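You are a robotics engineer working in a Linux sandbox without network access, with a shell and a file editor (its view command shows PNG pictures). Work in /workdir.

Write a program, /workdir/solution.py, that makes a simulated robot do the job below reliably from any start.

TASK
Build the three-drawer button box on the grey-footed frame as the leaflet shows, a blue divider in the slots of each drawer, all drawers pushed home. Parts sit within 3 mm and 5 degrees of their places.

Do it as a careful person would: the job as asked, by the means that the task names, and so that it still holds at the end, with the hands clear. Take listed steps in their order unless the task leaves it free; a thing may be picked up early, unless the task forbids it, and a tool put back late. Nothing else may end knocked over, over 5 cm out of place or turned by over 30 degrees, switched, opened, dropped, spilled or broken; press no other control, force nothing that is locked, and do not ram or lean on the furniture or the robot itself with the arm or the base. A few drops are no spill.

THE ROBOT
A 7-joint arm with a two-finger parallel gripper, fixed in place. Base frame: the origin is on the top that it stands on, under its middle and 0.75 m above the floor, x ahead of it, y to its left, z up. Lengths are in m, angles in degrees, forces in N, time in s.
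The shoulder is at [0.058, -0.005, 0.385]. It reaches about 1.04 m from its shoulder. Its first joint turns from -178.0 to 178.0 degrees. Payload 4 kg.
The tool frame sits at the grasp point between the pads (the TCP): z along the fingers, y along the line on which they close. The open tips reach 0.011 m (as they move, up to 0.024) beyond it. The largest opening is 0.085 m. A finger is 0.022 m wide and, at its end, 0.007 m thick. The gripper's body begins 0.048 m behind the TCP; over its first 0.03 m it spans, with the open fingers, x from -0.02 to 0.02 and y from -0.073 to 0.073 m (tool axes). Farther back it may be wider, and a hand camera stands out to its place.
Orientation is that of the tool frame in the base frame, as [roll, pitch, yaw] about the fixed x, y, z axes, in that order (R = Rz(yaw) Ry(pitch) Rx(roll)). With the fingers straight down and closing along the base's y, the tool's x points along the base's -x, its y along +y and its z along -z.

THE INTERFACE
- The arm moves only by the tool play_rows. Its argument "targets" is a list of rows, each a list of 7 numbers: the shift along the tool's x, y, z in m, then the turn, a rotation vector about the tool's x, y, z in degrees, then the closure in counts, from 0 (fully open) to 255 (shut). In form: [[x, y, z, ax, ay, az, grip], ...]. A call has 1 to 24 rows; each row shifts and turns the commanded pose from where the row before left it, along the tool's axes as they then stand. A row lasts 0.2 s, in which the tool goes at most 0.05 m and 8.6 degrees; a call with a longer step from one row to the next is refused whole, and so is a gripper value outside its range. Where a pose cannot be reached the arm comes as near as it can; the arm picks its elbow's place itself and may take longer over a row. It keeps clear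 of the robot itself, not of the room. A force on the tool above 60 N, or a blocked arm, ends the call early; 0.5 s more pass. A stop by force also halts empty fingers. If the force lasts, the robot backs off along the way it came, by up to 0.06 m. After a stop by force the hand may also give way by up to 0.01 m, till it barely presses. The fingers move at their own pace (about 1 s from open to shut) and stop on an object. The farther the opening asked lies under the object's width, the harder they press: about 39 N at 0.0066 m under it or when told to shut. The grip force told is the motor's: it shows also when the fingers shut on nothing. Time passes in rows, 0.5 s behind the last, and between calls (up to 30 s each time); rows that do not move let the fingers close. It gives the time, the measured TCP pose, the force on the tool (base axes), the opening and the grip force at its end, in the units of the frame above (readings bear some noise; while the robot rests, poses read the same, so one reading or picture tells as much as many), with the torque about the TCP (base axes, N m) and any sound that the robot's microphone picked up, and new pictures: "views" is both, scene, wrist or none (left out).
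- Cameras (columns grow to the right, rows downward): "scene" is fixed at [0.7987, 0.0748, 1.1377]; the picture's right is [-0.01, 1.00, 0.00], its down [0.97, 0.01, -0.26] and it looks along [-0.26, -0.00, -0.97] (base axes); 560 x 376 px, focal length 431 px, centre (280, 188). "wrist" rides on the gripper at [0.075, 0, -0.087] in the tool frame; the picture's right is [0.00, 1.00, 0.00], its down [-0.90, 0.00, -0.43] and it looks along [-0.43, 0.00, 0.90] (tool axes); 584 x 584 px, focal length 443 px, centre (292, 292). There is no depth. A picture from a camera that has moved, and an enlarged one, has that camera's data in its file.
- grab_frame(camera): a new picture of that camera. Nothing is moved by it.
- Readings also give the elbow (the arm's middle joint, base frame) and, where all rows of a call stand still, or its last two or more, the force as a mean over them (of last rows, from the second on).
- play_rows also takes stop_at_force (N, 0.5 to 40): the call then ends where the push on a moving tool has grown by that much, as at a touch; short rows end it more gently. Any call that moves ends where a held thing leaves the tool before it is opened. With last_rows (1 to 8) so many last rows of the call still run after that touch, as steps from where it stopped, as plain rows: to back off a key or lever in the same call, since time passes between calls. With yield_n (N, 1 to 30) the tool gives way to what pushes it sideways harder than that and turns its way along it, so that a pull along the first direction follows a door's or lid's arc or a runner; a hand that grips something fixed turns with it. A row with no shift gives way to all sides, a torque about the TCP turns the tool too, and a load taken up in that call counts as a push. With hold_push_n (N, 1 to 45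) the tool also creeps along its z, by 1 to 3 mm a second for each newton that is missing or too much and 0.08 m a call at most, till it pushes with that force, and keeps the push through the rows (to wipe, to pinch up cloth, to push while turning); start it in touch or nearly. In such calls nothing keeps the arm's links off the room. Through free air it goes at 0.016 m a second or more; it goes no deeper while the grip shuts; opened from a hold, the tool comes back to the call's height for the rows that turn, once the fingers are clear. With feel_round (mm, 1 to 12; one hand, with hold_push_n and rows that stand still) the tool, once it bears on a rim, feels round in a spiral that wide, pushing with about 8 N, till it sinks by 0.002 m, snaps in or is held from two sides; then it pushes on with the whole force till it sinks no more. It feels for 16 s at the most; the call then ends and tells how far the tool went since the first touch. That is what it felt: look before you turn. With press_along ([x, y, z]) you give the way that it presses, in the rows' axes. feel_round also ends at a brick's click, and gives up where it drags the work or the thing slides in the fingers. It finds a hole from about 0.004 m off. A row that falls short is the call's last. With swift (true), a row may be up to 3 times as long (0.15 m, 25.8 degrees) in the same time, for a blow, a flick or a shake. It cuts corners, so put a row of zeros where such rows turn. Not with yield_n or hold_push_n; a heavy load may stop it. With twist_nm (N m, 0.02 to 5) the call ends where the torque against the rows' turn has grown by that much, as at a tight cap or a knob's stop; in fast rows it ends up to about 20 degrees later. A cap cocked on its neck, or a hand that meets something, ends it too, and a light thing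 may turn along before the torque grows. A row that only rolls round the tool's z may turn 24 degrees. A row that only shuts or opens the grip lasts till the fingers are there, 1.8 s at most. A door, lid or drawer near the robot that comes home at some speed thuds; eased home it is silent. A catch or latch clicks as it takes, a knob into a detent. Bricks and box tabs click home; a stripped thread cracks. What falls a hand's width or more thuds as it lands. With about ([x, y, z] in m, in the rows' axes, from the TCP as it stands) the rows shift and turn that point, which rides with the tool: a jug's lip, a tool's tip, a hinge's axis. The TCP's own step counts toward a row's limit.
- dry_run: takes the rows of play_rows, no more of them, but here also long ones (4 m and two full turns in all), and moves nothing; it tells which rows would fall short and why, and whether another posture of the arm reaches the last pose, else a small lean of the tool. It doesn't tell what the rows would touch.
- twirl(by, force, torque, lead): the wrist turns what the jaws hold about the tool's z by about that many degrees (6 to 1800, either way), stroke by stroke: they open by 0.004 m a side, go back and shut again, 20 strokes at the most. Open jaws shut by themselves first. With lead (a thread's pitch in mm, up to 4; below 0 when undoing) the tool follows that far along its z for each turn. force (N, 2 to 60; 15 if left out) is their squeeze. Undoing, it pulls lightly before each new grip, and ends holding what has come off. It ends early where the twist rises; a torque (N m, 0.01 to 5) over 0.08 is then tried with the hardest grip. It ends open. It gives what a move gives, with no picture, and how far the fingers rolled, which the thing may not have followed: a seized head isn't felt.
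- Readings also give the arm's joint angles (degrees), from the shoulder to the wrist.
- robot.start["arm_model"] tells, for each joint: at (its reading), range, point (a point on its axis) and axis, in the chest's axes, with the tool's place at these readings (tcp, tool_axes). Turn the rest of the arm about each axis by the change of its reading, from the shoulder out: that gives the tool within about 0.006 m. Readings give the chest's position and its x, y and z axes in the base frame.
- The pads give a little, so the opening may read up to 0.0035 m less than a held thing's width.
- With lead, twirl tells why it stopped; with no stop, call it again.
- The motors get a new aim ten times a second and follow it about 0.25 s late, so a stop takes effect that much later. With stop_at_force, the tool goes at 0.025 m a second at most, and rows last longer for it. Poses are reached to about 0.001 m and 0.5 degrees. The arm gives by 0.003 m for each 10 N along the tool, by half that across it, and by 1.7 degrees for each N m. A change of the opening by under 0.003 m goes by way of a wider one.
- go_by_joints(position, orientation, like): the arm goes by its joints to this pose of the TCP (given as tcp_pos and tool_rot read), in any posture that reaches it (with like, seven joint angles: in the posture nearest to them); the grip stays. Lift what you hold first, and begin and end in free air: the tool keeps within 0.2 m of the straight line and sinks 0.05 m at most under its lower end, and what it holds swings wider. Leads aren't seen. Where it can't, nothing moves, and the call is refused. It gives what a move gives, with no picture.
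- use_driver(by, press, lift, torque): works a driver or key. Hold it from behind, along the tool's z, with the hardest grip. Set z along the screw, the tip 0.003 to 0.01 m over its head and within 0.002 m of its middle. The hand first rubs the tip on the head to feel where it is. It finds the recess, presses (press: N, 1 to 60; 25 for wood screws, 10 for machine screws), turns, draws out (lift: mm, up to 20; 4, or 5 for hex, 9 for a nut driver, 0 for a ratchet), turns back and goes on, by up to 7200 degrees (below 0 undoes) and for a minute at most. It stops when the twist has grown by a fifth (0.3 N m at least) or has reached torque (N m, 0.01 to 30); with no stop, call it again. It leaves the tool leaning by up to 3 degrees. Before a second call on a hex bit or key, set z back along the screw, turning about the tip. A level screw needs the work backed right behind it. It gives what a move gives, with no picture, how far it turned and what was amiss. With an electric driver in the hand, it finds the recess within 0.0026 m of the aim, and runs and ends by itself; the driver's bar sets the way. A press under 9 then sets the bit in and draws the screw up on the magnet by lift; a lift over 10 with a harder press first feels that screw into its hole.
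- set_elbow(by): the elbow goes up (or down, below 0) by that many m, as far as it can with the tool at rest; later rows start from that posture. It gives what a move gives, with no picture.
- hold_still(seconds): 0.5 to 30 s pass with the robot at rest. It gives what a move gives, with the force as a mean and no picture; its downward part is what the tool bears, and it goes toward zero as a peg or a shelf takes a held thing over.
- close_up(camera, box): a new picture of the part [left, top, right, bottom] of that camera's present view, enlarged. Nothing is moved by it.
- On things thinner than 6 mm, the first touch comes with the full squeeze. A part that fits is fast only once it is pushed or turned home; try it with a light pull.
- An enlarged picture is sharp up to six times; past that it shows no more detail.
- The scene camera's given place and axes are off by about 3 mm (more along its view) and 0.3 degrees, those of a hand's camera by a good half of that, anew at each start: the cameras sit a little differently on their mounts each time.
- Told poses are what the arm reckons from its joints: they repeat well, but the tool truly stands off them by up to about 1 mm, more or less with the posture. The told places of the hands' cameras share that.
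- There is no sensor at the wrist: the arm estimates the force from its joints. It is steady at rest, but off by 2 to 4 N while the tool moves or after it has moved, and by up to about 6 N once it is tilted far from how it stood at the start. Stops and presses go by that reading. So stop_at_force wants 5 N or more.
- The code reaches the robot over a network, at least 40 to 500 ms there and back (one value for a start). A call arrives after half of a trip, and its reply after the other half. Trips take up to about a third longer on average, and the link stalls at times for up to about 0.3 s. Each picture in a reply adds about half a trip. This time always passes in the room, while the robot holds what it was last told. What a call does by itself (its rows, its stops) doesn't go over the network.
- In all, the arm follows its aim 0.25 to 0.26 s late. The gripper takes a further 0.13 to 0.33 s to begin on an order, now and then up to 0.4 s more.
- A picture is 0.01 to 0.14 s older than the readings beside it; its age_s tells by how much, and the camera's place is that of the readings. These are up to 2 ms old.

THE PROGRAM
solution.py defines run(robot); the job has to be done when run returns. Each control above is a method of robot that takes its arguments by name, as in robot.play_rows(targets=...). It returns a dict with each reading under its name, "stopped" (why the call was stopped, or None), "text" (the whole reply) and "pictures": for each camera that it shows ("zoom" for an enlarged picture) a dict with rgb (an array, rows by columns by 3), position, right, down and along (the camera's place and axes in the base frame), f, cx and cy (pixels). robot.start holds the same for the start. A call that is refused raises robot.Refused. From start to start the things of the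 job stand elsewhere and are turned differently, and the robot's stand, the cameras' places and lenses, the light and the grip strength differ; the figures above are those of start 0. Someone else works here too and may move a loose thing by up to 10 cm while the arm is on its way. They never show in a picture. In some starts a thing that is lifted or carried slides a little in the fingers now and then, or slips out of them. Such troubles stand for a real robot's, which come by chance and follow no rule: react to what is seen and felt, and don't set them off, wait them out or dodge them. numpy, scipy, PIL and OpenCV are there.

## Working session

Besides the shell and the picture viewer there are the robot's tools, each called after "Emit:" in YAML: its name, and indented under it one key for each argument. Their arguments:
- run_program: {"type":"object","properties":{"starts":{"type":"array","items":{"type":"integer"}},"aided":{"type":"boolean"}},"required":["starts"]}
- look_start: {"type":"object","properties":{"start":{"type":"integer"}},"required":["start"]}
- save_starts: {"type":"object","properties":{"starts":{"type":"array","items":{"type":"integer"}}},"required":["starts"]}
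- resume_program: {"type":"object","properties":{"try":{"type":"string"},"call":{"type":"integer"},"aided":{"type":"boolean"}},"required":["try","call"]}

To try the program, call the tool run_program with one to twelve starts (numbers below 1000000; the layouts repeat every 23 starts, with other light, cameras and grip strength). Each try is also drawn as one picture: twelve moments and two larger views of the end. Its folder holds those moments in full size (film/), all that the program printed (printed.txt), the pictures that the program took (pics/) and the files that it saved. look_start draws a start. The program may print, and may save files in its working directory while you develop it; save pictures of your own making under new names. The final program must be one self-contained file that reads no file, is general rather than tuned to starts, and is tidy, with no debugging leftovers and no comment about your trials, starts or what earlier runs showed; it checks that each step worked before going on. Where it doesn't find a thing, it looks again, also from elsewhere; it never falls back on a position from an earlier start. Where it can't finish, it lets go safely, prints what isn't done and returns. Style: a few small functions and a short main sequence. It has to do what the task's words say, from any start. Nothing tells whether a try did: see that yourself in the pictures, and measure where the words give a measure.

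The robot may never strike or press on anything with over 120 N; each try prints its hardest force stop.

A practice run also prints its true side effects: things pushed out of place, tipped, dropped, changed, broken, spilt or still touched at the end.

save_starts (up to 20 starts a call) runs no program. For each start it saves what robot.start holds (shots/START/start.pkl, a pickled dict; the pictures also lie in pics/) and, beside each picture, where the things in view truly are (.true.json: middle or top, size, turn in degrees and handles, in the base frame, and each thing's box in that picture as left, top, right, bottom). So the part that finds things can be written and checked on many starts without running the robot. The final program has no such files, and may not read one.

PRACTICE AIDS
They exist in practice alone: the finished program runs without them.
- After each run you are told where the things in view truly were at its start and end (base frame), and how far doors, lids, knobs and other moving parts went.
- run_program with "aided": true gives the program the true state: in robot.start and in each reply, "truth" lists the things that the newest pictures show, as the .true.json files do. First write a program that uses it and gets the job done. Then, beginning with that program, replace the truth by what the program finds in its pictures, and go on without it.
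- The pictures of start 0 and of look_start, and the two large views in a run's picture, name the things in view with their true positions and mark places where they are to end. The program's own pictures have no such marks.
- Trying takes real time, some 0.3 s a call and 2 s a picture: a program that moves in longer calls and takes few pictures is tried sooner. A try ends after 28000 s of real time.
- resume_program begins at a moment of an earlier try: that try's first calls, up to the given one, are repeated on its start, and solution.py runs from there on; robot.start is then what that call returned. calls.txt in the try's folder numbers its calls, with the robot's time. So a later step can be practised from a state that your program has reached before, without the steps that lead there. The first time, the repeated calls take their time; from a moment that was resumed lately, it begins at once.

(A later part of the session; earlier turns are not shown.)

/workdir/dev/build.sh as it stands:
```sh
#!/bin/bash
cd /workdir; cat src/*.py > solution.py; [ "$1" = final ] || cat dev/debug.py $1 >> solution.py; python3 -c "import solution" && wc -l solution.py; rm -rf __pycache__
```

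```bash
cd /workdir; sed -n 261,490p src/f_job.py; cat dev/debug.py
```

```text
    if arm.ease(*before, raised(tool, -feel), step=5) > 3 + 1.5 * feel:
        raise Trouble(f'the fingers met something on the way to the {part.kind}')
    if feel:
        arm.follow(raised(arm.tool, 1.2))
    miss = offset(tool, arm.tool) * (1, 0, 1, 0, 1, 0)
    arm.grip(0)
    job.forget(part)
    if not 0.9 * grasp.width - 1.2 < arm.width < grasp.width + 2.5 + (grasp.roll + grasp.dip) / 3:
        raise Trouble(f'the fingers did not close on the {part.kind} as they should')
    return part.at(arm.tool @ inv(grasp.closed @ pose(miss[:3], miss[3:])))


def fetch(job, plan):
    """Pinches the plan's part, notes how it shows in the fingers, and lifts it off."""
    arm, part, grasp, believed = job.arm, plan.part, plan.grasp, plan.part.pose
    tool = part.pose @ grasp.opened
    job.failed.append(tool)
    if abs(arm.joints[2]) > 50 or abs(arm.joints[4]) > 90:      # the arm has grown twisted
        park(job, 0, 0)
    sight(job, part, raised(tool, 20))
    if part.error(believed) > 35 or picking_effort(job, part, grasp) == np.inf:
        raise Trouble(f'the {part.kind} lies otherwise than it seemed')
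    fit = pinch(job, part, grasp)
    job.failed.pop()
    if part.kind != 'divider':
        view, slack = arm.view('wrist'), FIRM + SLIDING * (0.5 + grasp.roll / 8)
        fit = locate(view, fit, (0, 2, 0, 0, 0, 0), job.things(part), FIRM, arm.tool)
        fit = traced(view, locate(view, fit, (1.5, 0, grasp.roll / 8, 0, 0, 0), (), slack, arm.tool))
    job.held, job.plan, job.grip, part.edges = part, plan, inv(arm.tool) @ fit.pose, fit.edges
    job.rests = [plan.target] * (plan.target.host is None)
    if part.kind != 'divider' and part.upright and part.corners[:, 2].min() < 5:
        job.rests.append(Target(None, part.pose))
        job.wood[norm((GRID - part.middle)[..., :2], axis=2) < 90] = 1
    arm.follow(raised(arm.tool, 20), step=8)


def let_go(job, where):
    part, job.held = job.held, None
    part.pose, part.edges, job.dropped = where, None, part.at(where)
    job.arm.release()
    if part in job.stack:
        job.box_seen = True
    else:
        job.loose.append(part)


def handiest(job, targets):
    """The target that suits the held part best as it sits in the fingers, if any does."""
    start = Plan(0, job.held, job.plan.grasp._replace(closed=inv(job.grip)))
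    return best_transfer(job, job.held, [start], targets).target


def resting_place(job):
    """Where the held part can be set down: as planned, where it came from, on a bare spot, or straight below."""
    for targets in [*([rest] for rest in job.rests), rests_for(job, job.held)]:
        if target := handiest(job, targets):
            return target.seat
    below = job.held.at(job.arm.tool @ job.grip)
    return below.resting(below.middle * (1, 1, 0)).pose


def set_down(job):
    """Lowers the held part until it bears, allowing that it may hang low in the fingers, and lets go."""
    place = resting_place(job)
    travel(job, raised(place, 45) @ inv(job.grip), (0, 0, 45), down=False)
    job.arm.ease(raised(place, -1) @ inv(job.grip), step=4, force=10)
    let_go(job, place)


def way_in(kind, target):
    """Offsets from the seat, in the axes of the host, through which a part goes home.
    A close-fitting part goes in tilted, its low end first and then against its wall, which makes room for the other."""
    out = -target.pull
    if kind == 'drawer':
        return [pose((-2.3, out, 54), (0, 4, 0)), *2 * [pose((-2.3, out, 45.5), (0, 4, 0))],
                *2 * [pose((0.9, out, 45.5), (0, 4, 0))], pose((1.2, out, 39)), pose((0, out, 30)), pose((0, out, 2)),
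                *3 * [pose((0, 0.8, 2))], pose((0, 0.8, -1))]
    if kind == 'divider':
        return [pose((0, -3, 46), (-5, 0, 0)), *2 * [pose((0, -3, 37), (-5, 0, 0))],
                *2 * [pose((0, 0.7, 37), (-5, 0, 0))], pose((0, 1, 32)), pose((0, 0.7, -1))]
    return [pose((0, 0, 13)), pose((0, 0, -1))]


def insert(job, target):
    """Lowers the held part into its seat, sliding a drawer home, and checks that it sits there."""
    arm, part, way = job.arm, job.held, way_in(job.held.kind, target)

    def tool_at(step):
        return target.host.pose @ pose(DITHERS[job.misses % len(DITHERS)]) @ step @ target.seat @ inv(job.grip)

    sight(job, target.host, raised(tool_at(way[0]), -10))
    travel(job, raised(tool_at(way[0]), 4))
    refresh(job, look(job), [target.host], 3, KNOWN)
    arm.settle(tool_at(way[0]))
    arm.ease(*map(tool_at, way[1:]))
    job.misses += 1
    look(job)
    if part.error(goal_of(target)) > 3.5:
        raise Trouble(f'the {part.kind} did not go home')


def in_place(job, part, target):
    """Whether the part that was let go is seen to sit in its place."""
    view = sight(job, part, job.arm.tool, 0)
    if part.kind in ('drawer', 'divider'):
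        refresh(job, view, [target.host], 3, KNOWN)
    free, seated = (polish(view, part.at(p), p, KNOWN, job.things(part)) for p in (part.pose, goal_of(target)))
    if seated.share > free.share - 0.05:    # seen nearly edge-on, a part fits several poses alike
        part.pose = seated.pose
    return part.error(goal_of(target)) < 2.8


def install(job):
    """Puts the held part onto the box, in the handiest way that its grip allows."""
    part, target = job.held, handiest(job, targets_for(job, job.held.kind)) or job.plan.target
    insert(job, target)
    let_go(job, part.pose)
    if not any(in_place(job, part, target) for _ in range(2)):
        raise Trouble(f'the {part.kind} is not in its place')
    job.forget(part)
    job.stack.append(part)
    job.misses = 0


def drag(job, part):
    """Draws a lying divider into the open with the shut fingertips."""
    arm, (press, shift) = job.arm, drag_for(job, part)
    travel(job, raised(press, 20), down=False)
    arm.grip(0)
    arm.ease(raised(press, -20), step=5)
    arm.follow(moved(raised(arm.tool, -3), shift), step=15)


def deliver(job):
    """Takes the held part to where its plan leads."""
    if job.plan.target.host is not None and job.held.kind == STEPS[job.done]:
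        install(job)
    else:
        set_down(job)


def tip_out(job, holder):
    """Takes up a part in which a divider lies, turns it over above bare table, rocks it, and puts it back."""
    if holder in job.stack:
        job.loose.append(job.stack.pop())
    plan = tipping_plan(job, holder)
    if plan.part is None:
        raise Trouble(f'the {holder.kind} with the divider in it cannot be taken')
    fetch(job, plan)
    path = tipping_path(job)
    travel(job, path[0])
    for tool in path:
        job.arm.swing(tool)
    job.arm.follow(*18 * [path[-1] @ pose(turn=(0, -7.5, 0)), path[-1]])
    for tool in path[::-1]:
        job.arm.swing(tool)
    deliver(job)


def make_way(job, kind):
    """Where no part can be taken: tips out a divider that lies in another part, draws one out of its corner,
    or has the parts looked for anew."""
    print(f'No {kind} can be taken as things lie')
    for part in strays(job)[:1] or [t for t in job.loose if t.kind == kind]:
        if part.kind == 'divider' and holder_of(job, part):
            job.forget(part)
            tip_out(job, holder_of(job, part))
        elif part.kind == 'divider' and not part.upright:
            believed = part.pose
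            sight(job, part, pointing(part.middle + (0, 0, 40), heading(part.middle - SHOULDER)))
            if part.error(believed) < 5:
                job.forget(part)
                drag(job, part)
        else:
            job.forget(part)


def attempt(job, kind):
    """One go at a step of the leaflet: its part is put in, or something is moved to make that possible."""
    if job.missing():
        survey(job)
    if not job.box_seen or 'rack' not in job.fixed:
        raise Trouble('the grey-footed frame or the rack is not to be seen')
    if job.held is None:
        plan = choose_plan(job, kind)
        if plan.part is None:
            return make_way(job, kind)
        fetch(job, plan)
    deliver(job)


def recover(job, put_back):
    """Gets the hand clear, and sets a held part down if asked to."""
    arm = job.arm
    if job.held is not None and arm.width < 1:
        job.dropped, job.held = job.held.at(arm.tool @ job.grip), None
    if job.held is None:
        arm.release()
    arm.follow(clear_height(job, [arm.tool])[0], step=10)
    if put_back and job.held is not None:
        set_down(job)


def build(job):
    """Works through the steps; a part that has slid, or missed its seat three times, is gripped anew."""
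    goes, trouble = collections.Counter(), None
    while job.done < len(STEPS) and goes[job.done] < 20:
        goes[job.done] += 1
        try:
            if trouble:
                recover(job, put_back=isinstance(trouble, Slid) or job.misses % 3 == 0 < job.misses)
            trouble = attempt(job, STEPS[job.done])
        except (Trouble, job.arm.robot.Refused, ValueError) as error:       # the last: a picture shows nothing to fit
            print(f'Step {job.done + 1}: {error}')
            trouble = error


def run(robot):
    job = Job(robot)
    build(job)
    with contextlib.suppress(Trouble):
        recover(job, put_back=True)
    with contextlib.suppress(Trouble):
        job.arm.follow(within_reach(raised(job.arm.tool, 100)))
    if job.done < len(STEPS):
        print('Not done:', ', '.join(STEPS[job.done:]))


# ================= DEBUG LAYER (development builds only) =================
import pickle as _pk, time as _tm, sys as _sy
np.set_printoptions(suppress=True, precision=1, linewidth=200)
_S = {'n': 0, 'clock': 0, 'calls': 0, 't0': _tm.time(), 'log': [], 'job': None}
def _p(*a): print(f"[{_S['clock']:6.1f} c{_S['calls']}]", *a)
def _ps(T):
    return f"{T[:3,3]} yaw {heading(T[:3,0]):.2f} tilt {np.degrees(T[2,0]):.2f},{np.degrees(T[2,1]):.2f}"
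class _Proxy:
    def __init__(s, r): s._r = r; s.start = r.start; s.Refused = r.Refused
    def __getattr__(s, name):
        f = getattr(s._r, name)
        def g(**kw):
            _S['calls'] += 1
            try: r = f(**kw)
            except s.Refused as e:
                _p('REFUSED', name, str(e)[:200]); _S['log'].append((name, kw, e.args)); raise
            _S['log'].append((name, kw, r)); _S['clock'] = r.get('clock', _S['clock']); _S['last'] = r
            if r.get('stopped'): _p('   STOP', r['stopped'][:60], r.get('force'), r.get('tcp_pos'), r.get('joint angles'))
            extra = [l for l in r['text'].split('\n') if any(w in l.lower() for w in ('sound', 'heard', 'thud', 'click', 'short', 'leant', 'out of reach')) and name != 'set_elbow']
            if name == 'set_elbow': _p('   elbow', r['joint angles'])
            if extra: _p('   TEXT', extra)
            return r
        return g
_view0 = Arm.view
def _view(self, camera, box=None):
    v = _view0(self, camera, box); r = _S['last']['pictures']
    _S['n'] += 1; v.n = _S['n']; v.canvas = cv2.resize((r['zoom'] if box else r[camera])['rgb'][..., ::-1], None, fx=1.5, fy=1.5, interpolation=cv2.INTER_CUBIC)
    if not _S.get('quiet'): cv2.imwrite(f'v{v.n:03d}.jpg', v.canvas)
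    return v
Arm.view = _view
def _draw(view, t, others):
    px, nm, _ = view.sight(t, pose(), others)
    if len(px) and not _S.get('quiet'):
        miss, c = view.nearest_edges(px, nm, 2)
        for p, ok in zip(px, (abs(miss) < 1) & (c > 0.015)):
            cv2.circle(view.canvas, tuple(np.round((p * 1.5 + .25) * 4).astype(int)), 4, (0, 255, 0) if ok else (0, 0, 255), -1, cv2.LINE_AA, 2)
        cv2.imwrite(f'v{view.n:03d}.jpg', view.canvas)
    return len(px)
_locate0, _identify0 = locate, identify
def locate(view, thing, reach, others=(), slack=RESTING, pivot=None):
    t = _locate0(view, thing, reach, others, slack, pivot)
    who = _sy._getframe(1).f_code.co_name
    if who not in ('__init__', 'identify', 'slid_box', 'in_hand', '<listcomp>', '<genexpr>', 'refresh_drawer', 'settled') and (t.share > 0 or who != 'refresh'):
        n = _draw(view, t, others) if who != 'refresh' or t.share > GOOD else t.count
        if who != 'refresh' or n > 60 and (thing in _S['job'].stack or norm(offset(thing.pose, t.pose)[:3]) > 7 and t.share > GOOD):
            d = offset(thing.pose, t.pose) if pivot is None else offset(pivot, t.pose @ inv(thing.pose) @ pivot)
            _p(f'   v{view.n} {who} {t.kind} share {t.share:.2f} n {n:.0f} d {d[:3]} {np.round(d[3:],2).tolist()}', _ps(t.pose) if who != 'look' else '')
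    return t
def identify(view, spot, rests, others=(), reach=30):
    t = _identify0(view, spot, rests, others, reach); n = _draw(view, t, others)
    _p(f'   v{view.n} identify {t.kind} share {t.share:.2f} surplus {t.surplus:.0f} blue {blueness(view, t):.2f} n {n}', _ps(t.pose)); return t
_in_hand0 = in_hand
def in_hand(view, held, tool, others):
    try: t = _in_hand0(view, held, tool, others)
    except Slid:
        _draw(view, held, others); _p(f'   v{view.n} in_hand {held.kind} TOO FAR'); raise
    n = _draw(view, t, others); d = offset(tool, t.pose @ inv(held.pose) @ tool)
    _p(f'   v{view.n} in_hand {t.kind} share {t.share:.2f} n {n} d {d[:3]} {np.round(d[3:],2).tolist()}', 'SLID' if abs(d[[0,2,4]]).max() > .2 else '', strip_marks(view, tool) if t.kind == 'divider' else ''); return t
_ease0 = Arm.ease
def _ease(self, *a, **k):
    goal = a[-1]; d0 = offset(self.tool, goal); r = _ease0(self, *a, **k)
    d = offset(self.tool, goal); _p(f"   ease {norm(d0[:3]):.0f} left {goal[:3,3]-self.tool[:3,3]} {d[3:]} F {_S['last']['force']}"); return r
Arm.ease = _ease
def _trace(name, show):
    f = globals()[name]
    def g(job, *a, **k):
        _S['job'] = job; _p(name, show(job, *a, **k)); return f(job, *a, **k)
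    globals()[name] = g
_trace('fetch', lambda j, p: f"{p.part.kind} {_ps(p.part.pose)} at {p.grasp.closed[:3,3]} down {(p.part.pose @ p.grasp.opened)[:3,2]} roll {p.grasp.roll} w {p.grasp.width} dip {p.grasp.dip} cost {p.cost:.1f} joints {j.arm.joints}" + (f' DETOUR to {_ps(goal_of(p.target))}' if p.target.host not in j.stack else ''))
_trace('insert', lambda j, t: f"{j.held.kind} pull {t.pull} misses {j.misses} w {j.arm.width:.1f} joints {j.arm.joints}")
_trace('let_go', lambda j, w: f"{_ps(w)} joints {j.arm.joints} ideal {posture(j.arm.tool)}")
_trace('survey', lambda j: dict(j.missing()))
_trace('park', lambda j, *a: a)
_trace('drag', lambda j, t: f'{t.middle} up {t.pose[2,:3]} along {heading(t.pose[:3,1]):.0f}')
_trace('tip_out', lambda j, t: f'{t.kind} {t.middle}')
_trace('set_down', lambda j: f'w {j.arm.width:.1f}')
_trace('recover', lambda j, put_back: f'put_back {put_back} w {j.arm.width:.1f}')
_settled0 = settled
def settled(view, thing, others):
    _p(f'   v{view.n} free {thing.kind} share {thing.share:.2f} surplus {thing.surplus:.0f} mid {thing.middle} up {np.round(thing.pose[2,:3],2).tolist()}')
    t = _settled0(view, thing, others); n = _draw(view, t, ())
    _p(f'   v{view.n} fallen {t.kind} share {t.share:.2f} surplus {t.surplus:.0f} blue {blueness(view, t):.2f} mid {t.middle} low {t.corners[:,2].min():.1f} up {np.round(t.pose[2,:3],2).tolist()}'); return t
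_err0 = Thing.error
def _err(self, where):
    e = _err0(self, where); d = offset(where, self.pose); who = _sy._getframe(1).f_code.co_name
    if who not in ('<lambda>', 'in_hand', 'look', 'slid_box', 'slid_divider'): _p(f'   {who} error {self.kind} {e:.1f} {d[:3]} {d[3:]}')
    return e
Thing.error = _err
_attempt0 = attempt
def attempt(job, kind):
    _S['job'] = job
    if job.held is None and job.stack:
        st = {k: v for k, v in vars(job).items() if k not in ('arm', 'plan', 'rests')}
        def raw(t): return (t.kind, t.pose, t.boxes)
        st.update(loose=[raw(t) for t in job.loose], stack=[raw(t) for t in job.stack], fixed={k: raw(t) for k, t in job.fixed.items()}, dropped=job.dropped and raw(job.dropped))
        _pk.dump((st, job.arm.mount, job.arm.closure, job.arm.lens, job.arm.robot.start['pictures']['scene']), open(f"state{_S['calls']}.pkl", 'wb'))
    _p('attempt', job.done, kind)
    return _attempt0(job, kind)
_run0 = run
def run(robot):
    try: _run0(_Proxy(robot))
    finally:
        _p('END real', round(_tm.time() - _S['t0']), 'done', _S['job'].done if _S['job'] else None)
        if not _S.get('quiet'): _pk.dump((robot.start, _S['log']), open('log.pkl', 'wb'))
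```

```bash
cd /workdir; dev/build.sh final; grep -n "DEBUG\|pickle\|open(" solution.py
```

```text
1533 solution.py
```

Emit:
run_program:
  starts: [43,44,45,46,47,48,49,50,51,52,53,54]

```text
start 43: the program ran to its end; ended at 500 s after 270 calls; force stops 0; side effects: none; picture: runs/041_start43/film.png
truly, at the start (base frame, m): grey-footed drawer frame middle [0.242, 0.375, 0.033], turned -10.0 degrees; white drawer frame middle [0.223, 0.144, 0.029], turned 95.0 degrees; white drawer frame middle [0.443, 0.133, 0.029], turned 69.0 degrees; white top tray middle [0.341, -0.069, 0.013], turned 139.0 degrees; frosted drawer middle [0.446, 0.319, 0.022], turned 158.0 degrees; blue divider middle [0.252, 0.605, 0.025], turned 90.0 degrees; frosted drawer middle [0.442, 0.481, 0.022], turned 96.0 degrees; blue divider middle [0.252, 0.645, 0.025], turned 90.0 degrees; frosted drawer middle [0.418, 0.716, 0.022], turned -56.0 degrees; blue divider middle [0.252, 0.685, 0.025], turned 90.0 degrees
truly, at the end (base frame, m): grey-footed drawer frame middle [0.242, 0.377, 0.033], turned -11.0 degrees; white drawer frame middle [0.242, 0.375, 0.137], turned -11.0 degrees; white drawer frame middle [0.242, 0.375, 0.087], turned -11.0 degrees; white top tray middle [0.242, 0.375, 0.171], turned -11.0 degrees; frosted drawer middle [0.24, 0.365, 0.034], turned -11.0 degrees; blue divider middle [0.242, 0.374, 0.034], turned 169.0 degrees; frosted drawer middle [0.24, 0.365, 0.084], turned -11.0 degrees; blue divider middle [0.242, 0.374, 0.084], turned -11.0 degrees; frosted drawer middle [0.241, 0.365, 0.134], turned -11.0 degrees; blue divider middle [0.242, 0.375, 0.134], turned -11.0 degrees; leaflet middle [-0.02, 0.455, 0.133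], turned 75.0 degrees

start 44: the program ran to its end; ended at 464 s after 261 calls; force stops 0; side effects: none; picture: runs/041_start44/film.png
truly, at the start (base frame, m): grey-footed drawer frame middle [0.577, 0.236, 0.033], turned 172.0 degrees; white drawer frame middle [0.748, 0.24, 0.029], turned 93.0 degrees; white drawer frame middle [0.564, 0.399, 0.029], turned 169.0 degrees; white top tray middle [0.973, 0.209, 0.013], turned 43.0 degrees; frosted drawer middle [0.342, 0.156, 0.022], turned 100.0 degrees; blue divider middle [0.245, 0.202, 0.025], turned -180.0 degrees; frosted drawer middle [0.384, 0.367, 0.022], turned -103.0 degrees; blue divider middle [0.205, 0.202, 0.025], turned -180.0 degrees; frosted drawer middle [0.186, 0.375, 0.022], turned 135.0 degrees; blue divider middle [0.165, 0.202, 0.025], turned -180.0 degrees; leaflet middle [0.459, -0.078, 0.133], turned 172.0 degrees
truly, at the end (base frame, m): grey-footed drawer frame middle [0.577, 0.234, 0.033], turned 173.0 degrees; white drawer frame middle [0.577, 0.236, 0.137], turned 173.0 degrees; white drawer frame middle [0.577, 0.236, 0.087], turned 173.0 degrees; white top tray middle [0.578, 0.236, 0.171], turned -7.0 degrees; frosted drawer middle [0.578, 0.248, 0.134], turned 173.0 degrees; blue divider middle [0.579, 0.236, 0.084], turned -7.0 degrees; frosted drawer middle [0.579, 0.246, 0.034], turned 173.0 degrees; blue divider middle [0.578, 0.237, 0.034], turned 173.0 degrees; frosted drawer middle [0.579, 0.246, 0.084], turned 173.0 degrees; blue divider middle [0.577, 0.239, 0.134], turned -7.0 degrees; leaflet middle [0.459, -0.078, 0.133], turned 172.0 degrees

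start 45: the program ran to its end; ended at 498 s after 275 calls; force stops 0; side effects: none; picture: runs/041_start45/film.png
truly, at the start (base frame, m): grey-footed drawer frame middle [0.241, 0.261, 0.033], turned -178.0 degrees; white drawer frame middle [0.251, 0.08, 0.029], turned 102.0 degrees; white drawer frame middle [0.431, 0.137, 0.029], turned 175.0 degrees; white top tray middle [0.243, -0.15, 0.013], turned -158.0 degrees; frosted drawer middle [0.339, 0.476, 0.022], turned 68.0 degrees; blue divider middle [0.252, 0.605, 0.025], turned 90.0 degrees; frosted drawer middle [0.419, 0.306, 0.022], turned 80.0 degrees; blue divider middle [0.252, 0.645, 0.025], turned 90.0 degrees; frosted drawer middle [0.443, 0.739, 0.022], turned -49.0 degrees; blue divider middle [0.252, 0.685, 0.025], turned 90.0 degrees; leaflet middle [0.033, 0.576, 0.133], turned 87.0 degrees
truly, at the end (base frame, m): grey-footed drawer frame middle [0.242, 0.26, 0.033], turned -179.0 degrees; white drawer frame middle [0.242, 0.261, 0.137], turned -179.0 degrees; white drawer frame middle [0.242, 0.261, 0.087], turned -179.0 degrees; white top tray middle [0.242, 0.261, 0.171], turned 1.0 degrees; frosted drawer middle [0.242, 0.271, 0.084], turned -179.0 degrees; blue divider middle [0.242, 0.263, 0.034], turned -178.0 degrees; frosted drawer middle [0.242, 0.272, 0.034], turned -179.0 degrees; blue divider middle [0.243, 0.262, 0.084], turned 1.0 degrees; frosted drawer middle [0.243, 0.271, 0.134], turned -179.0 degrees; blue divider middle [0.243, 0.262, 0.134], turned 1.0 degrees; leaflet middle [0.033, 0.576, 0.133], turned 87.0 degrees
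Step 7: no free way

start 46: the program ran to its end; ended at 568 s after 274 calls; force stops 0; side effects: none; picture: runs/041_start46/film.png
truly, at the start (base frame, m): grey-footed drawer frame middle [0.453, 0.131, 0.033], turned -33.0 degrees; white drawer frame middle [0.282, 0.015, 0.029], turned 152.0 degrees; white drawer frame middle [0.251, -0.193, 0.029], turned 133.0 degrees; white top tray middle [0.077, -0.293, 0.013], turned -152.0 degrees; frosted drawer middle [0.649, 0.378, 0.022], turned -132.0 degrees; blue divider middle [0.535, 0.25, 0.025], turned 45.0 degrees; frosted drawer middle [0.565, -0.033, 0.022], turned -59.0 degrees; blue divider middle [0.564, 0.278, 0.025], turned 45.0 degrees; frosted drawer middle [0.709, 0.15, 0.022], turned 7.0 degrees; blue divider middle [0.592, 0.306, 0.025], turned 45.0 degrees; leaflet middle [0.29, 0.372, 0.133], turned 57.0 degrees
truly, at the end (base frame, m): grey-footed drawer frame middle [0.454, 0.132, 0.033], turned -33.0 degrees; white drawer frame middle [0.454, 0.131, 0.137], turned -33.0 degrees; white drawer frame middle [0.453, 0.131, 0.087], turned -33.0 degrees; white top tray middle [0.454, 0.131, 0.171], turned 148.0 degrees; frosted drawer middle [0.449, 0.122, 0.134], turned -33.0 degrees; blue divider middle [0.454, 0.13, 0.134], turned 147.0 degrees; frosted drawer middle [0.447, 0.123, 0.084], turned -33.0 degrees; blue divider middle [0.453, 0.129, 0.034], turned 147.0 degrees; frosted drawer middle [0.448, 0.122, 0.034], turned -33.0 degrees; blue divider middle [0.453, 0.131, 0.084], turned 147.0 degrees; leaflet middle [0.29, 0.372, 0.133], turned 57.0 degrees
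Step 2: the divider lies otherwise than it seemed

start 47: the program ran to its end; ended at 542 s after 295 calls; force stops 0; side effects: none; picture: runs/041_start47/film.png
truly, at the start (base frame, m): grey-footed drawer frame middle [0.436, 0.053, 0.033], turned 73.0 degrees; white drawer frame middle [0.24, 0.14, 0.029], turned -22.0 degrees; white drawer frame middle [0.398, -0.147, 0.029], turned 79.0 degrees; white top tray middle [0.208, -0.122, 0.013], turned 109.0 degrees; frosted drawer middle [0.607, 0.013, 0.022], turned 175.0 degrees; blue divider middle [0.705, 0.048, 0.025], turned 0.0 degrees; frosted drawer middle [0.632, -0.165, 0.022], turned 81.0 degrees; blue divider middle [0.745, 0.048, 0.025], turned 0.0 degrees; frosted drawer middle [0.909, -0.061, 0.022], turned 72.0 degrees; blue divider middle [0.785, 0.048, 0.025], turned 0.0 degrees
truly, at the end (base frame, m): grey-footed drawer frame middle [0.435, 0.054, 0.033], turned 73.0 degrees; white drawer frame middle [0.437, 0.054, 0.137], turned 72.0 degrees; white drawer frame middle [0.437, 0.053, 0.087], turned 72.0 degrees; white top tray middle [0.437, 0.054, 0.171], turned 72.0 degrees; frosted drawer middle [0.447, 0.05, 0.034], turned 72.0 degrees; frosted drawer middle [0.447, 0.05, 0.084], turned 72.0 degrees; frosted drawer middle [0.447, 0.051, 0.134], turned 72.0 degrees; leaflet middle [0.595, 0.314, 0.133], turned 6.0 degrees
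Step 9: the fingers met something on the way to the tray
Step 9: the tray is not where it was

start 48: the program ran to its end; ended at 600 s after 340 calls; force stops 0; side effects: none; picture: runs/041_start48/film.png
truly, at the start (base frame, m): grey-footed drawer frame middle [0.519, -0.045, 0.033], turned -134.0 degrees; white drawer frame middle [0.302, 0.006, 0.029], turned -41.0 degrees; white drawer frame middle [0.378, -0.176, 0.029], turned -67.0 degrees; white top tray middle [0.217, -0.307, 0.013], turned -157.0 degrees; frosted drawer middle [0.467, 0.221, 0.022], turned 143.0 degrees; blue divider middle [0.571, 0.285, 0.025], turned 45.0 degrees; frosted drawer middle [0.636, 0.06, 0.022], turned 49.0 degrees; blue divider middle [0.599, 0.313, 0.025], turned 45.0 degrees; frosted drawer middle [0.751, 0.202, 0.022], turned 61.0 degrees; blue divider middle [0.627, 0.342, 0.025], turned 45.0 degrees
truly, at the end (base frame, m): grey-footed drawer frame middle [0.521, -0.046, 0.033], turned -134.0 degrees; white drawer frame middle [0.519, -0.045, 0.137], turned -134.0 degrees; white drawer frame middle [0.52, -0.045, 0.087], turned -134.0 degrees; white top tray middle [0.519, -0.045, 0.171], turned 46.0 degrees; frosted drawer middle [0.513, -0.037, 0.134], turned -134.0 degrees
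Step 1: stopped in row 7: the held thing left the tool; the commanded pose is now the measured one
Step 1: stopped in row 8: the held thing left the tool; the commanded pose is now the measured one
Step 3: the frame has moved in the fingers
Step 9: stopped in row 7: the held thing left the tool; the commanded pose is now the measured one

start 49: the program ran to its end; ended at 483 s after 259 calls; force stops 0; side effects: none; picture: runs/041_start49/film.png
truly, at the start (base frame, m): grey-footed drawer frame middle [0.428, 0.248, 0.033], turned 158.0 degrees; white drawer frame middle [0.298, 0.115, 0.029], turned 35.0 degrees; white drawer frame middle [0.484, 0.016, 0.029], turned 16.0 degrees; white top tray middle [0.29, -0.166, 0.013], turned 97.0 degrees; frosted drawer middle [0.565, 0.429, 0.022], turned 55.0 degrees; blue divider middle [0.677, 0.462, 0.025], turned 45.0 degrees; frosted drawer middle [0.702, 0.293, 0.022], turned -145.0 degrees; blue divider middle [0.705, 0.49, 0.025], turned 45.0 degrees; frosted drawer middle [0.629, 0.143, 0.022], turned 58.0 degrees; blue divider middle [0.733, 0.518, 0.025], turned 45.0 degrees; leaflet middle [0.404, 0.594, 0.133], turned 39.0 degrees
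truly, at the end (base frame, m): grey-footed drawer frame middle [0.426, 0.245, 0.033], turned 158.0 degrees; white drawer frame middle [0.427, 0.246, 0.137], turned 158.0 degrees; white drawer frame middle [0.427, 0.246, 0.087], turned 158.0 degrees; white top tray middle [0.427, 0.246, 0.171], turned 158.0 degrees; frosted drawer middle [0.43, 0.256, 0.084], turned 158.0 degrees; blue divider middle [0.428, 0.247, 0.034], turned -22.0 degrees; frosted drawer middle [0.432, 0.255, 0.134], turned 158.0 degrees; frosted drawer middle [0.431, 0.255, 0.034], turned 158.0 degrees; leaflet middle [0.404, 0.594, 0.133], turned 39.0 degrees
Step 1: the drawer is not where it was

start 50: the program ran to its end; ended at 613 s after 324 calls; force stops 0; side effects: none; picture: runs/041_start50/film.png
truly, at the start (base frame, m): grey-footed drawer frame middle [0.392, 0.12, 0.033], turned -108.0 degrees; white drawer frame middle [0.268, -0.062, 0.029], turned 17.0 degrees; white drawer frame middle [0.437, -0.124, 0.029], turned 44.0 degrees; white top tray middle [0.146, -0.268, 0.013], turned -76.0 degrees; frosted drawer middle [0.493, 0.266, 0.022], turned 50.0 degrees; blue divider middle [0.606, 0.32, 0.025], turned 45.0 degrees; frosted drawer middle [0.653, 0.133, 0.022], turned 52.0 degrees; blue divider middle [0.634, 0.349, 0.025], turned 45.0 degrees; frosted drawer middle [0.789, 0.265, 0.022], turned 100.0 degrees; blue divider middle [0.662, 0.377, 0.025], turned 45.0 degrees
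truly, at the end (base frame, m): grey-footed drawer frame middle [0.393, 0.119, 0.033], turned -108.0 degrees; white drawer frame middle [0.391, 0.119, 0.137], turned -108.0 degrees; white drawer frame middle [0.391, 0.12, 0.087], turned -108.0 degrees; white top tray middle [0.392, 0.12, 0.171], turned 72.0 degrees; frosted drawer middle [0.382, 0.122, 0.134], turned -108.0 degrees; leaflet middle [0.293, 0.393, 0.133], turned 48.0 degrees
Step 1: the drawer has moved in the fingers
Step 9: stopped in row 13: the held thing left the tool; the commanded pose is now the measured one

start 51: the program ran to its end; ended at 697 s after 322 calls; force stops 0; side effects: none; picture: runs/041_start51/film.png
truly, at the start (base frame, m): grey-footed drawer frame middle [0.36, 0.121, 0.033], turned 37.0 degrees; white drawer frame middle [0.221, -0.052, 0.029], turned 43.0 degrees; white drawer frame middle [0.373, -0.113, 0.029], turned 137.0 degrees; white top tray middle [0.266, -0.25, 0.013], turned 126.0 degrees; frosted drawer middle [0.512, 0.248, 0.022], turned -98.0 degrees; blue divider middle [0.606, 0.32, 0.025], turned 45.0 degrees; frosted drawer middle [0.548, -0.028, 0.022], turned -33.0 degrees; blue divider middle [0.634, 0.349, 0.025], turned 45.0 degrees; frosted drawer middle [0.814, 0.335, 0.022], turned 135.0 degrees; blue divider middle [0.662, 0.377, 0.025], turned 45.0 degrees
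truly, at the end (base frame, m): grey-footed drawer frame middle [0.358, 0.123, 0.033], turned 36.0 degrees; white drawer frame middle [0.359, 0.121, 0.137], turned 36.0 degrees; white drawer frame middle [0.359, 0.122, 0.087], turned 36.0 degrees; white top tray middle [0.359, 0.121, 0.171], turned -144.0 degrees; frosted drawer middle [0.365, 0.113, 0.084], turned 36.0 degrees; blue divider middle [0.359, 0.121, 0.084], turned -144.0 degrees; frosted drawer middle [0.365, 0.114, 0.034], turned 36.0 degrees; blue divider middle [0.359, 0.121, 0.134], turned 36.0 degrees; frosted drawer middle [0.364, 0.113, 0.134], turned 36.0 degrees; leaflet middle [0.311, 0.396, 0.133], turned 36.0 degrees
No divider can be taken as things lie

start 52: the program ran to its end; ended at 449 s after 250 calls; force stops 0; side effects: none; picture: runs/041_start52/film.png
truly, at the start (base frame, m): grey-footed drawer frame middle [0.386, 0.147, 0.033], turned 132.0 degrees; white drawer frame middle [0.268, 0.005, 0.029], turned 48.0 degrees; white drawer frame middle [0.401, -0.147, 0.029], turned 118.0 degrees; white top tray middle [0.209, -0.254, 0.013], turned 65.0 degrees; frosted drawer middle [0.542, 0.223, 0.022], turned 118.0 degrees; blue divider middle [0.606, 0.32, 0.025], turned 45.0 degrees; frosted drawer middle [0.523, -0.034, 0.022], turned -152.0 degrees; blue divider middle [0.634, 0.349, 0.025], turned 45.0 degrees; frosted drawer middle [0.773, 0.25, 0.022], turned 169.0 degrees; blue divider middle [0.663, 0.377, 0.025], turned 45.0 degrees; leaflet middle [0.288, 0.431, 0.133], turned 44.0 degrees
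truly, at the end (base frame, m): grey-footed drawer frame middle [0.385, 0.147, 0.033], turned 132.0 degrees; white drawer frame middle [0.386, 0.148, 0.137], turned 132.0 degrees; white drawer frame middle [0.386, 0.148, 0.087], turned 132.0 degrees; white top tray middle [0.386, 0.148, 0.171], turned 132.0 degrees; frosted drawer middle [0.394, 0.155, 0.034], turned 132.0 degrees; blue divider middle [0.387, 0.149, 0.034], turned -48.0 degrees; frosted drawer middle [0.393, 0.155, 0.084], turned 132.0 degrees; blue divider middle [0.386, 0.149, 0.084], turned -48.0 degrees; frosted drawer middle [0.394, 0.155, 0.134], turned 132.0 degrees; blue divider middle [0.387, 0.148, 0.134], turned -48.0 degrees; leaflet middle [0.288, 0.431, 0.133], turned 44.0 degrees

start 53: the program ran to its end; ended at 526 s after 263 calls; force stops 0; side effects: none; picture: runs/041_start53/film.png
truly, at the start (base frame, m): grey-footed drawer frame middle [0.439, 0.035, 0.033], turned -118.0 degrees; white drawer frame middle [0.282, 0.152, 0.029], turned -84.0 degrees; white drawer frame middle [0.306, -0.125, 0.029], turned 128.0 degrees; white top tray middle [0.109, -0.225, 0.013], turned 85.0 degrees; frosted drawer middle [0.4, 0.283, 0.022], turned 54.0 degrees; blue divider middle [0.535, 0.391, 0.025], turned 45.0 degrees; frosted drawer middle [0.629, 0.177, 0.022], turned 82.0 degrees; blue divider middle [0.563, 0.419, 0.025], turned 45.0 degrees; frosted drawer middle [0.757, 0.387, 0.022], turned -27.0 degrees; blue divider middle [0.592, 0.448, 0.025], turned 45.0 degrees; leaflet middle [0.29, 0.519, 0.133], turned 42.0 degrees
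truly, at the end (base frame, m): grey-footed drawer frame middle [0.44, 0.034, 0.033], turned -118.0 degrees; white drawer frame middle [0.438, 0.035, 0.137], turned -118.0 degrees; white drawer frame middle [0.438, 0.035, 0.087], turned -118.0 degrees; white top tray middle [0.438, 0.035, 0.171], turned -119.0 degrees; frosted drawer middle [0.43, 0.041, 0.084], turned -118.0 degrees; blue divider middle [0.438, 0.036, 0.084], turned -118.0 degrees; frosted drawer middle [0.429, 0.04, 0.034], turned -118.0 degrees; blue divider middle [0.438, 0.035, 0.034], turned 62.0 degrees; frosted drawer middle [0.43, 0.041, 0.134], turned -118.0 degrees; blue divider middle [0.439, 0.036, 0.134], turned 61.0 degrees

start 54: the program ran to its end; ended at 630 s after 317 calls; force stops 0; side effects: none; picture: runs/041_start54/film.png
truly, at the start (base frame, m): grey-footed drawer frame middle [0.537, 0.243, 0.033], turned -172.0 degrees; white drawer frame middle [0.767, 0.118, 0.029], turned 156.0 degrees; white drawer frame middle [0.569, 0.411, 0.029], turned -81.0 degrees; white top tray middle [0.794, 0.375, 0.013], turned -138.0 degrees; frosted drawer middle [0.37, 0.176, 0.022], turned 90.0 degrees; blue divider middle [0.245, 0.202, 0.025], turned -180.0 degrees; frosted drawer middle [0.35, 0.372, 0.022], turned -68.0 degrees; blue divider middle [0.205, 0.202, 0.025], turned -180.0 degrees; frosted drawer middle [0.096, 0.368, 0.022], turned -75.0 degrees; blue divider middle [0.165, 0.202, 0.025], turned -180.0 degrees
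truly, at the end (base frame, m): grey-footed drawer frame middle [0.538, 0.242, 0.033], turned -172.0 degrees; white drawer frame middle [0.538, 0.244, 0.087], turned -172.0 degrees; white drawer frame middle [0.538, 0.244, 0.137], turned -172.0 degrees; white top tray middle [0.538, 0.244, 0.171], turned -172.0 degrees; frosted drawer middle [0.537, 0.254, 0.134], turned -173.0 degrees; blue divider middle [0.538, 0.245, 0.034], turned -172.0 degrees; frosted drawer middle [0.537, 0.254, 0.034], turned -172.0 degrees; blue divider middle [0.538, 0.245, 0.084], turned 8.0 degrees; frosted drawer middle [0.537, 0.254, 0.084], turned -172.0 degrees; blue divider middle [0.538, 0.245, 0.134], turned -173.0 degrees; leaflet middle [0.414, -0.067, 0.133], turned -168.0 degrees
Step 7: the drawer has moved in the fingers
Step 9: the tray did not go home
Step 9: the tray did not go home
Step 9: the tray did not go home
```

```bash
cd /workdir; ls runs/041_start44 runs/041_start44/film | head -40; python3 - <<'E'
from PIL import Image
import glob
fs=sorted(glob.glob('runs/041_*/film.png'))
ims=[Image.open(f).convert('RGB') for f in fs]
print(ims[0].size)
W,H=600,400
m=Image.new('RGB',(W*3,H*4))
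for i,im in enumerate(ims): m.paste(im.crop((20,600,620,1000)),((i%3)*W,(i//3)*H))
m.save('/tmp/m138.png')
E
```

```text
runs/041_start44:
calls.txt
film
film.png
pics
printed.txt
solution.py

runs/041_start44/film:
00_0s.png
01_21s.png
02_49s.png
03_74s.png
04_97s.png
05_124s.png
06_163s.png
07_204s.png
08_258s.png
09_320s.png
10_396s.png
11_464s.png
(1280, 1000)
```

View /tmp/m138.png

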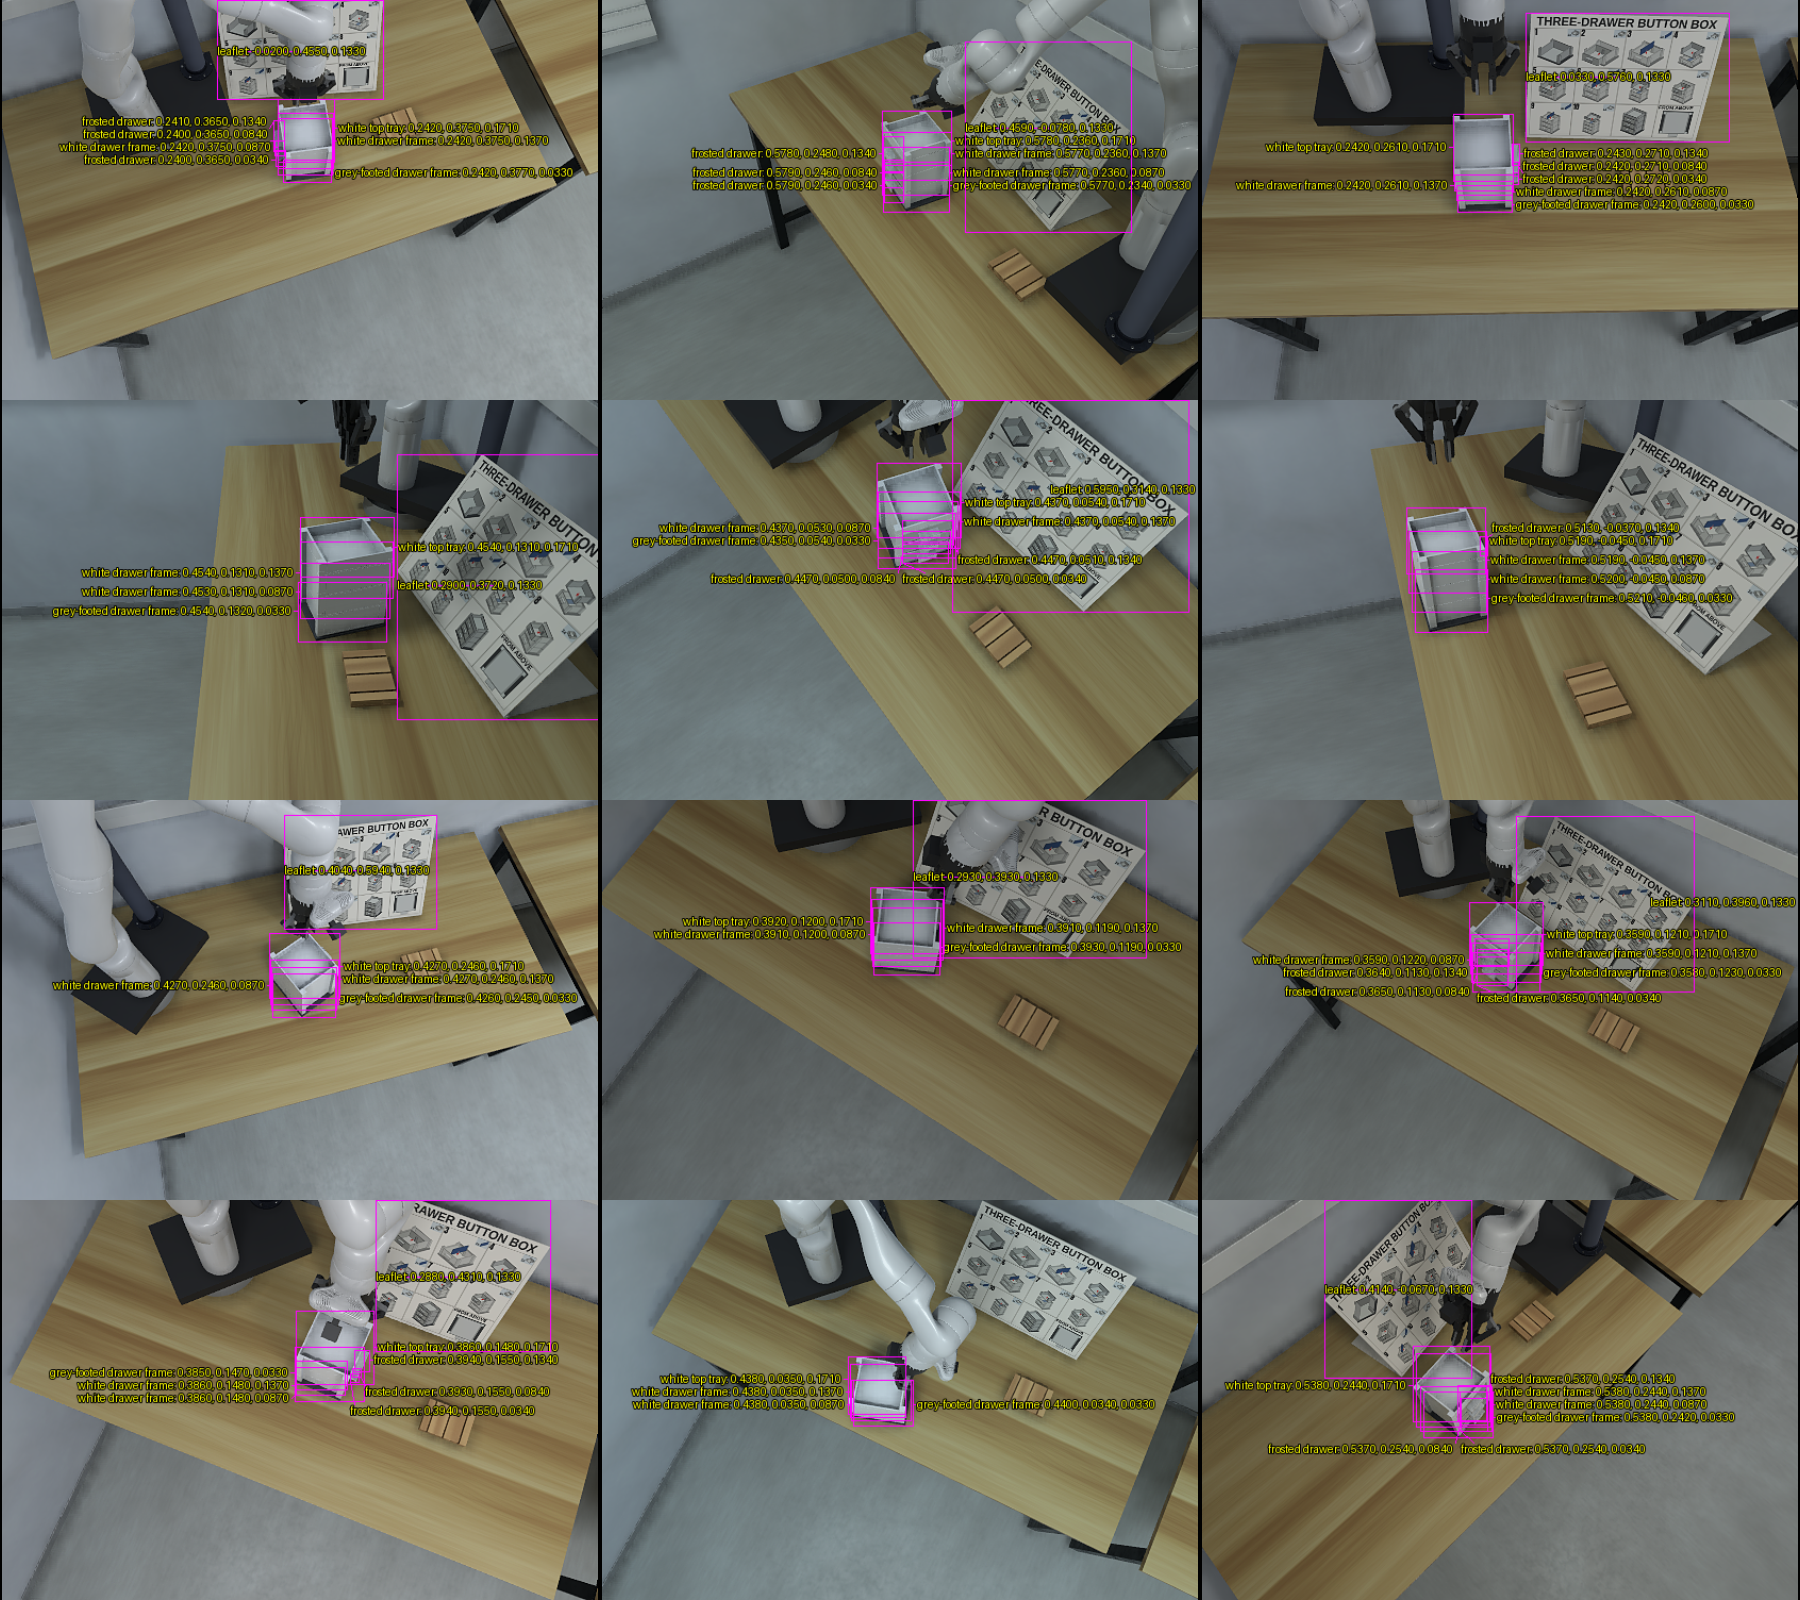

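View /workdir/runs/041_start51/film.png

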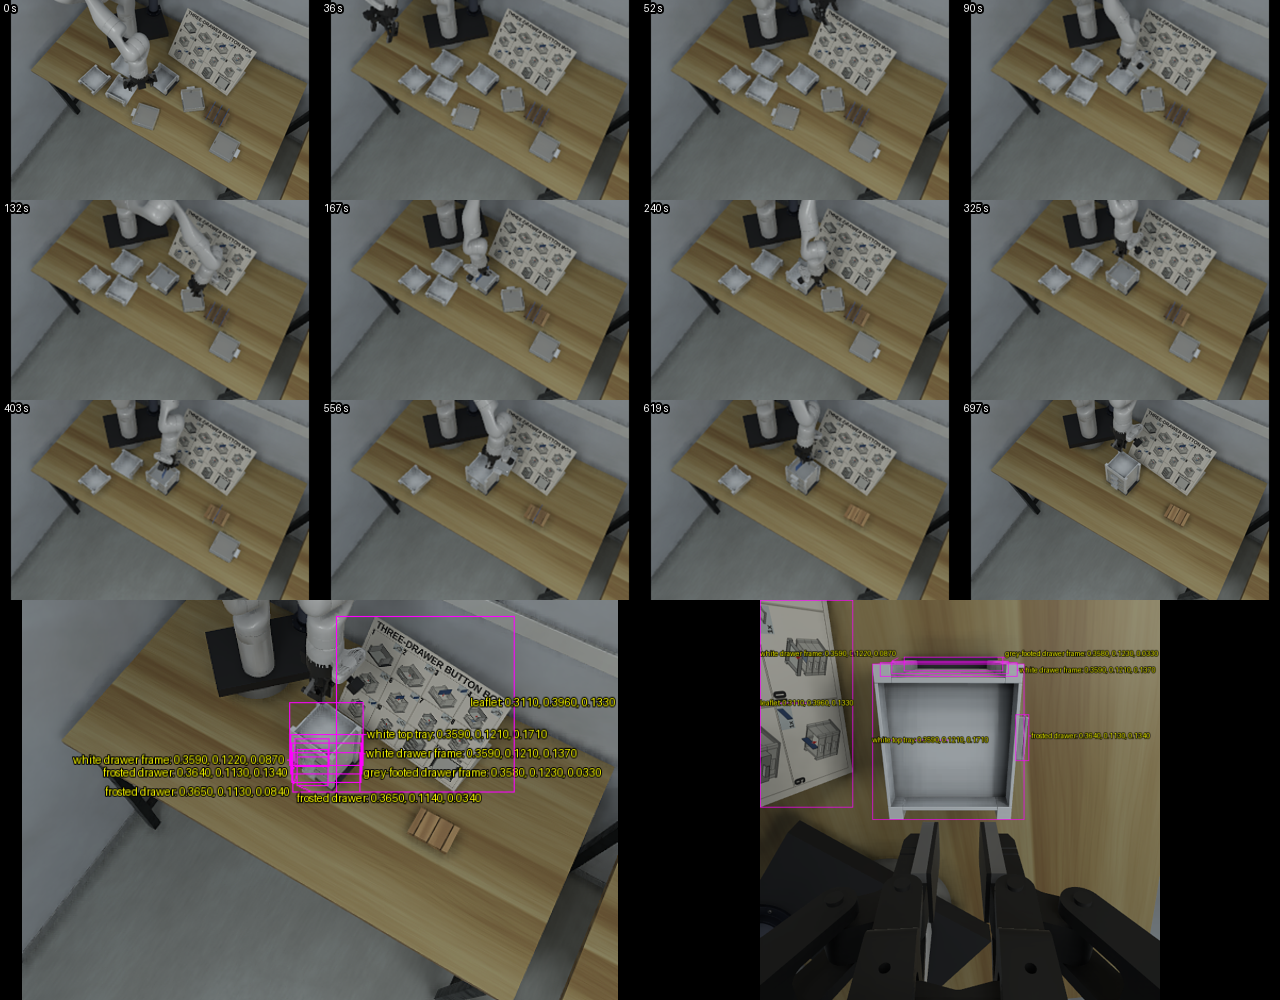

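```bash
cd /workdir; ls runs/041_start51/pics | wc -l; ls runs/041_start51/pics | head -20; head -70 runs/041_start51/calls.txt | cut -c1-170
```

```text
186
000_scene.json
000_scene.png
000_wrist.json
000_wrist.png
004_scene.json
004_scene.png
005_zoom.json
005_zoom.png
006_zoom.json
006_zoom.png
007_zoom.json
007_zoom.png
008_zoom.json
008_zoom.png
010_zoom.json
010_zoom.png
011_zoom.json
011_zoom.png
013_zoom.json
013_zoom.png
1 1.4 s play_rows
2 9.8 s go_by_joints
3 10.8 s play_rows
4 11.7 s close_up
5 13.7 s close_up
6 15.5 s close_up
7 17.4 s close_up
8 19.5 s close_up
9 22.7 s close_up
10 25.6 s close_up
11 28.8 s close_up
12 30.4 s play_rows
13 31.0 s close_up
14 32.8 s play_rows
15 36.4 s play_rows
16 37.5 s play_rows
17 38.5 s close_up
18 40.1 s play_rows
19 41.6 s play_rows
20 45.8 s go_by_joints
21 46.9 s play_rows
22 47.9 s close_up
23 49.5 s play_rows
24 50.1 s close_up
25 52.0 s close_up
26 52.9 s close_up
27 54.9 s play_rows
28 58.1 s go_by_joints
29 59.2 s play_rows
30 60.2 s close_up
31 61.8 s play_rows
32 62.4 s close_up
33 70.4 s play_rows
34 71.8 s set_elbow
35 73.2 s play_rows
36 74.4 s play_rows
37 76.8 s play_rows
38 78.8 s play_rows
39 81.5 s play_rows
40 83.1 s play_rows
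41 84.2 s play_rows
42 86.1 s play_rows
43 90.0 s play_rows
44 91.7 s set_elbow
45 93.2 s play_rows
46 94.3 s play_rows
47 97.0 s play_rows
48 98.5 s play_rows
49 99.5 s play_rows
50 101.2 s play_rows
51 102.8 s play_rows
52 104.2 s play_rows
53 109.9 s play_rows
54 115.2 s play_rows
55 116.2 s play_rows
56 117.9 s play_rows
57 120.4 s play_rows
58 121.8 s play_rows
59 122.9 s play_rows
60 131.9 s play_rows
61 133.6 s set_elbow
62 136.2 s play_rows
63 137.6 s play_rows
64 138.7 s play_rows
65 141.1 s play_rows
66 142.2 s play_rows
67 145.2 s play_rows
68 146.9 s play_rows
69 148.6 s play_rows
70 152.0 s play_rows
```

```bash
cd /workdir; cp solution.py /tmp/final_v40.py; dev/build.sh; cat dev/sum.sh
```

```text
1639 solution.py
#!/bin/bash
# summary of runs: dev/sum.sh 022
for d in /workdir/runs/$1_*; do echo "== $(basename $d) $(grep END $d/printed.txt | cut -c1-80) elbows $(grep -c '   elbow' $d/printed.txt)"; grep -h "^Step\|LET GO\|^Not done\|DETOUR\|REFUSED\|leant\|out of reach\|Traceback\|Error" $d/printed.txt | sed 's/ joints.*DETOUR/ DETOUR/; s/; the commanded.*//' | cut -c1-230; done
```

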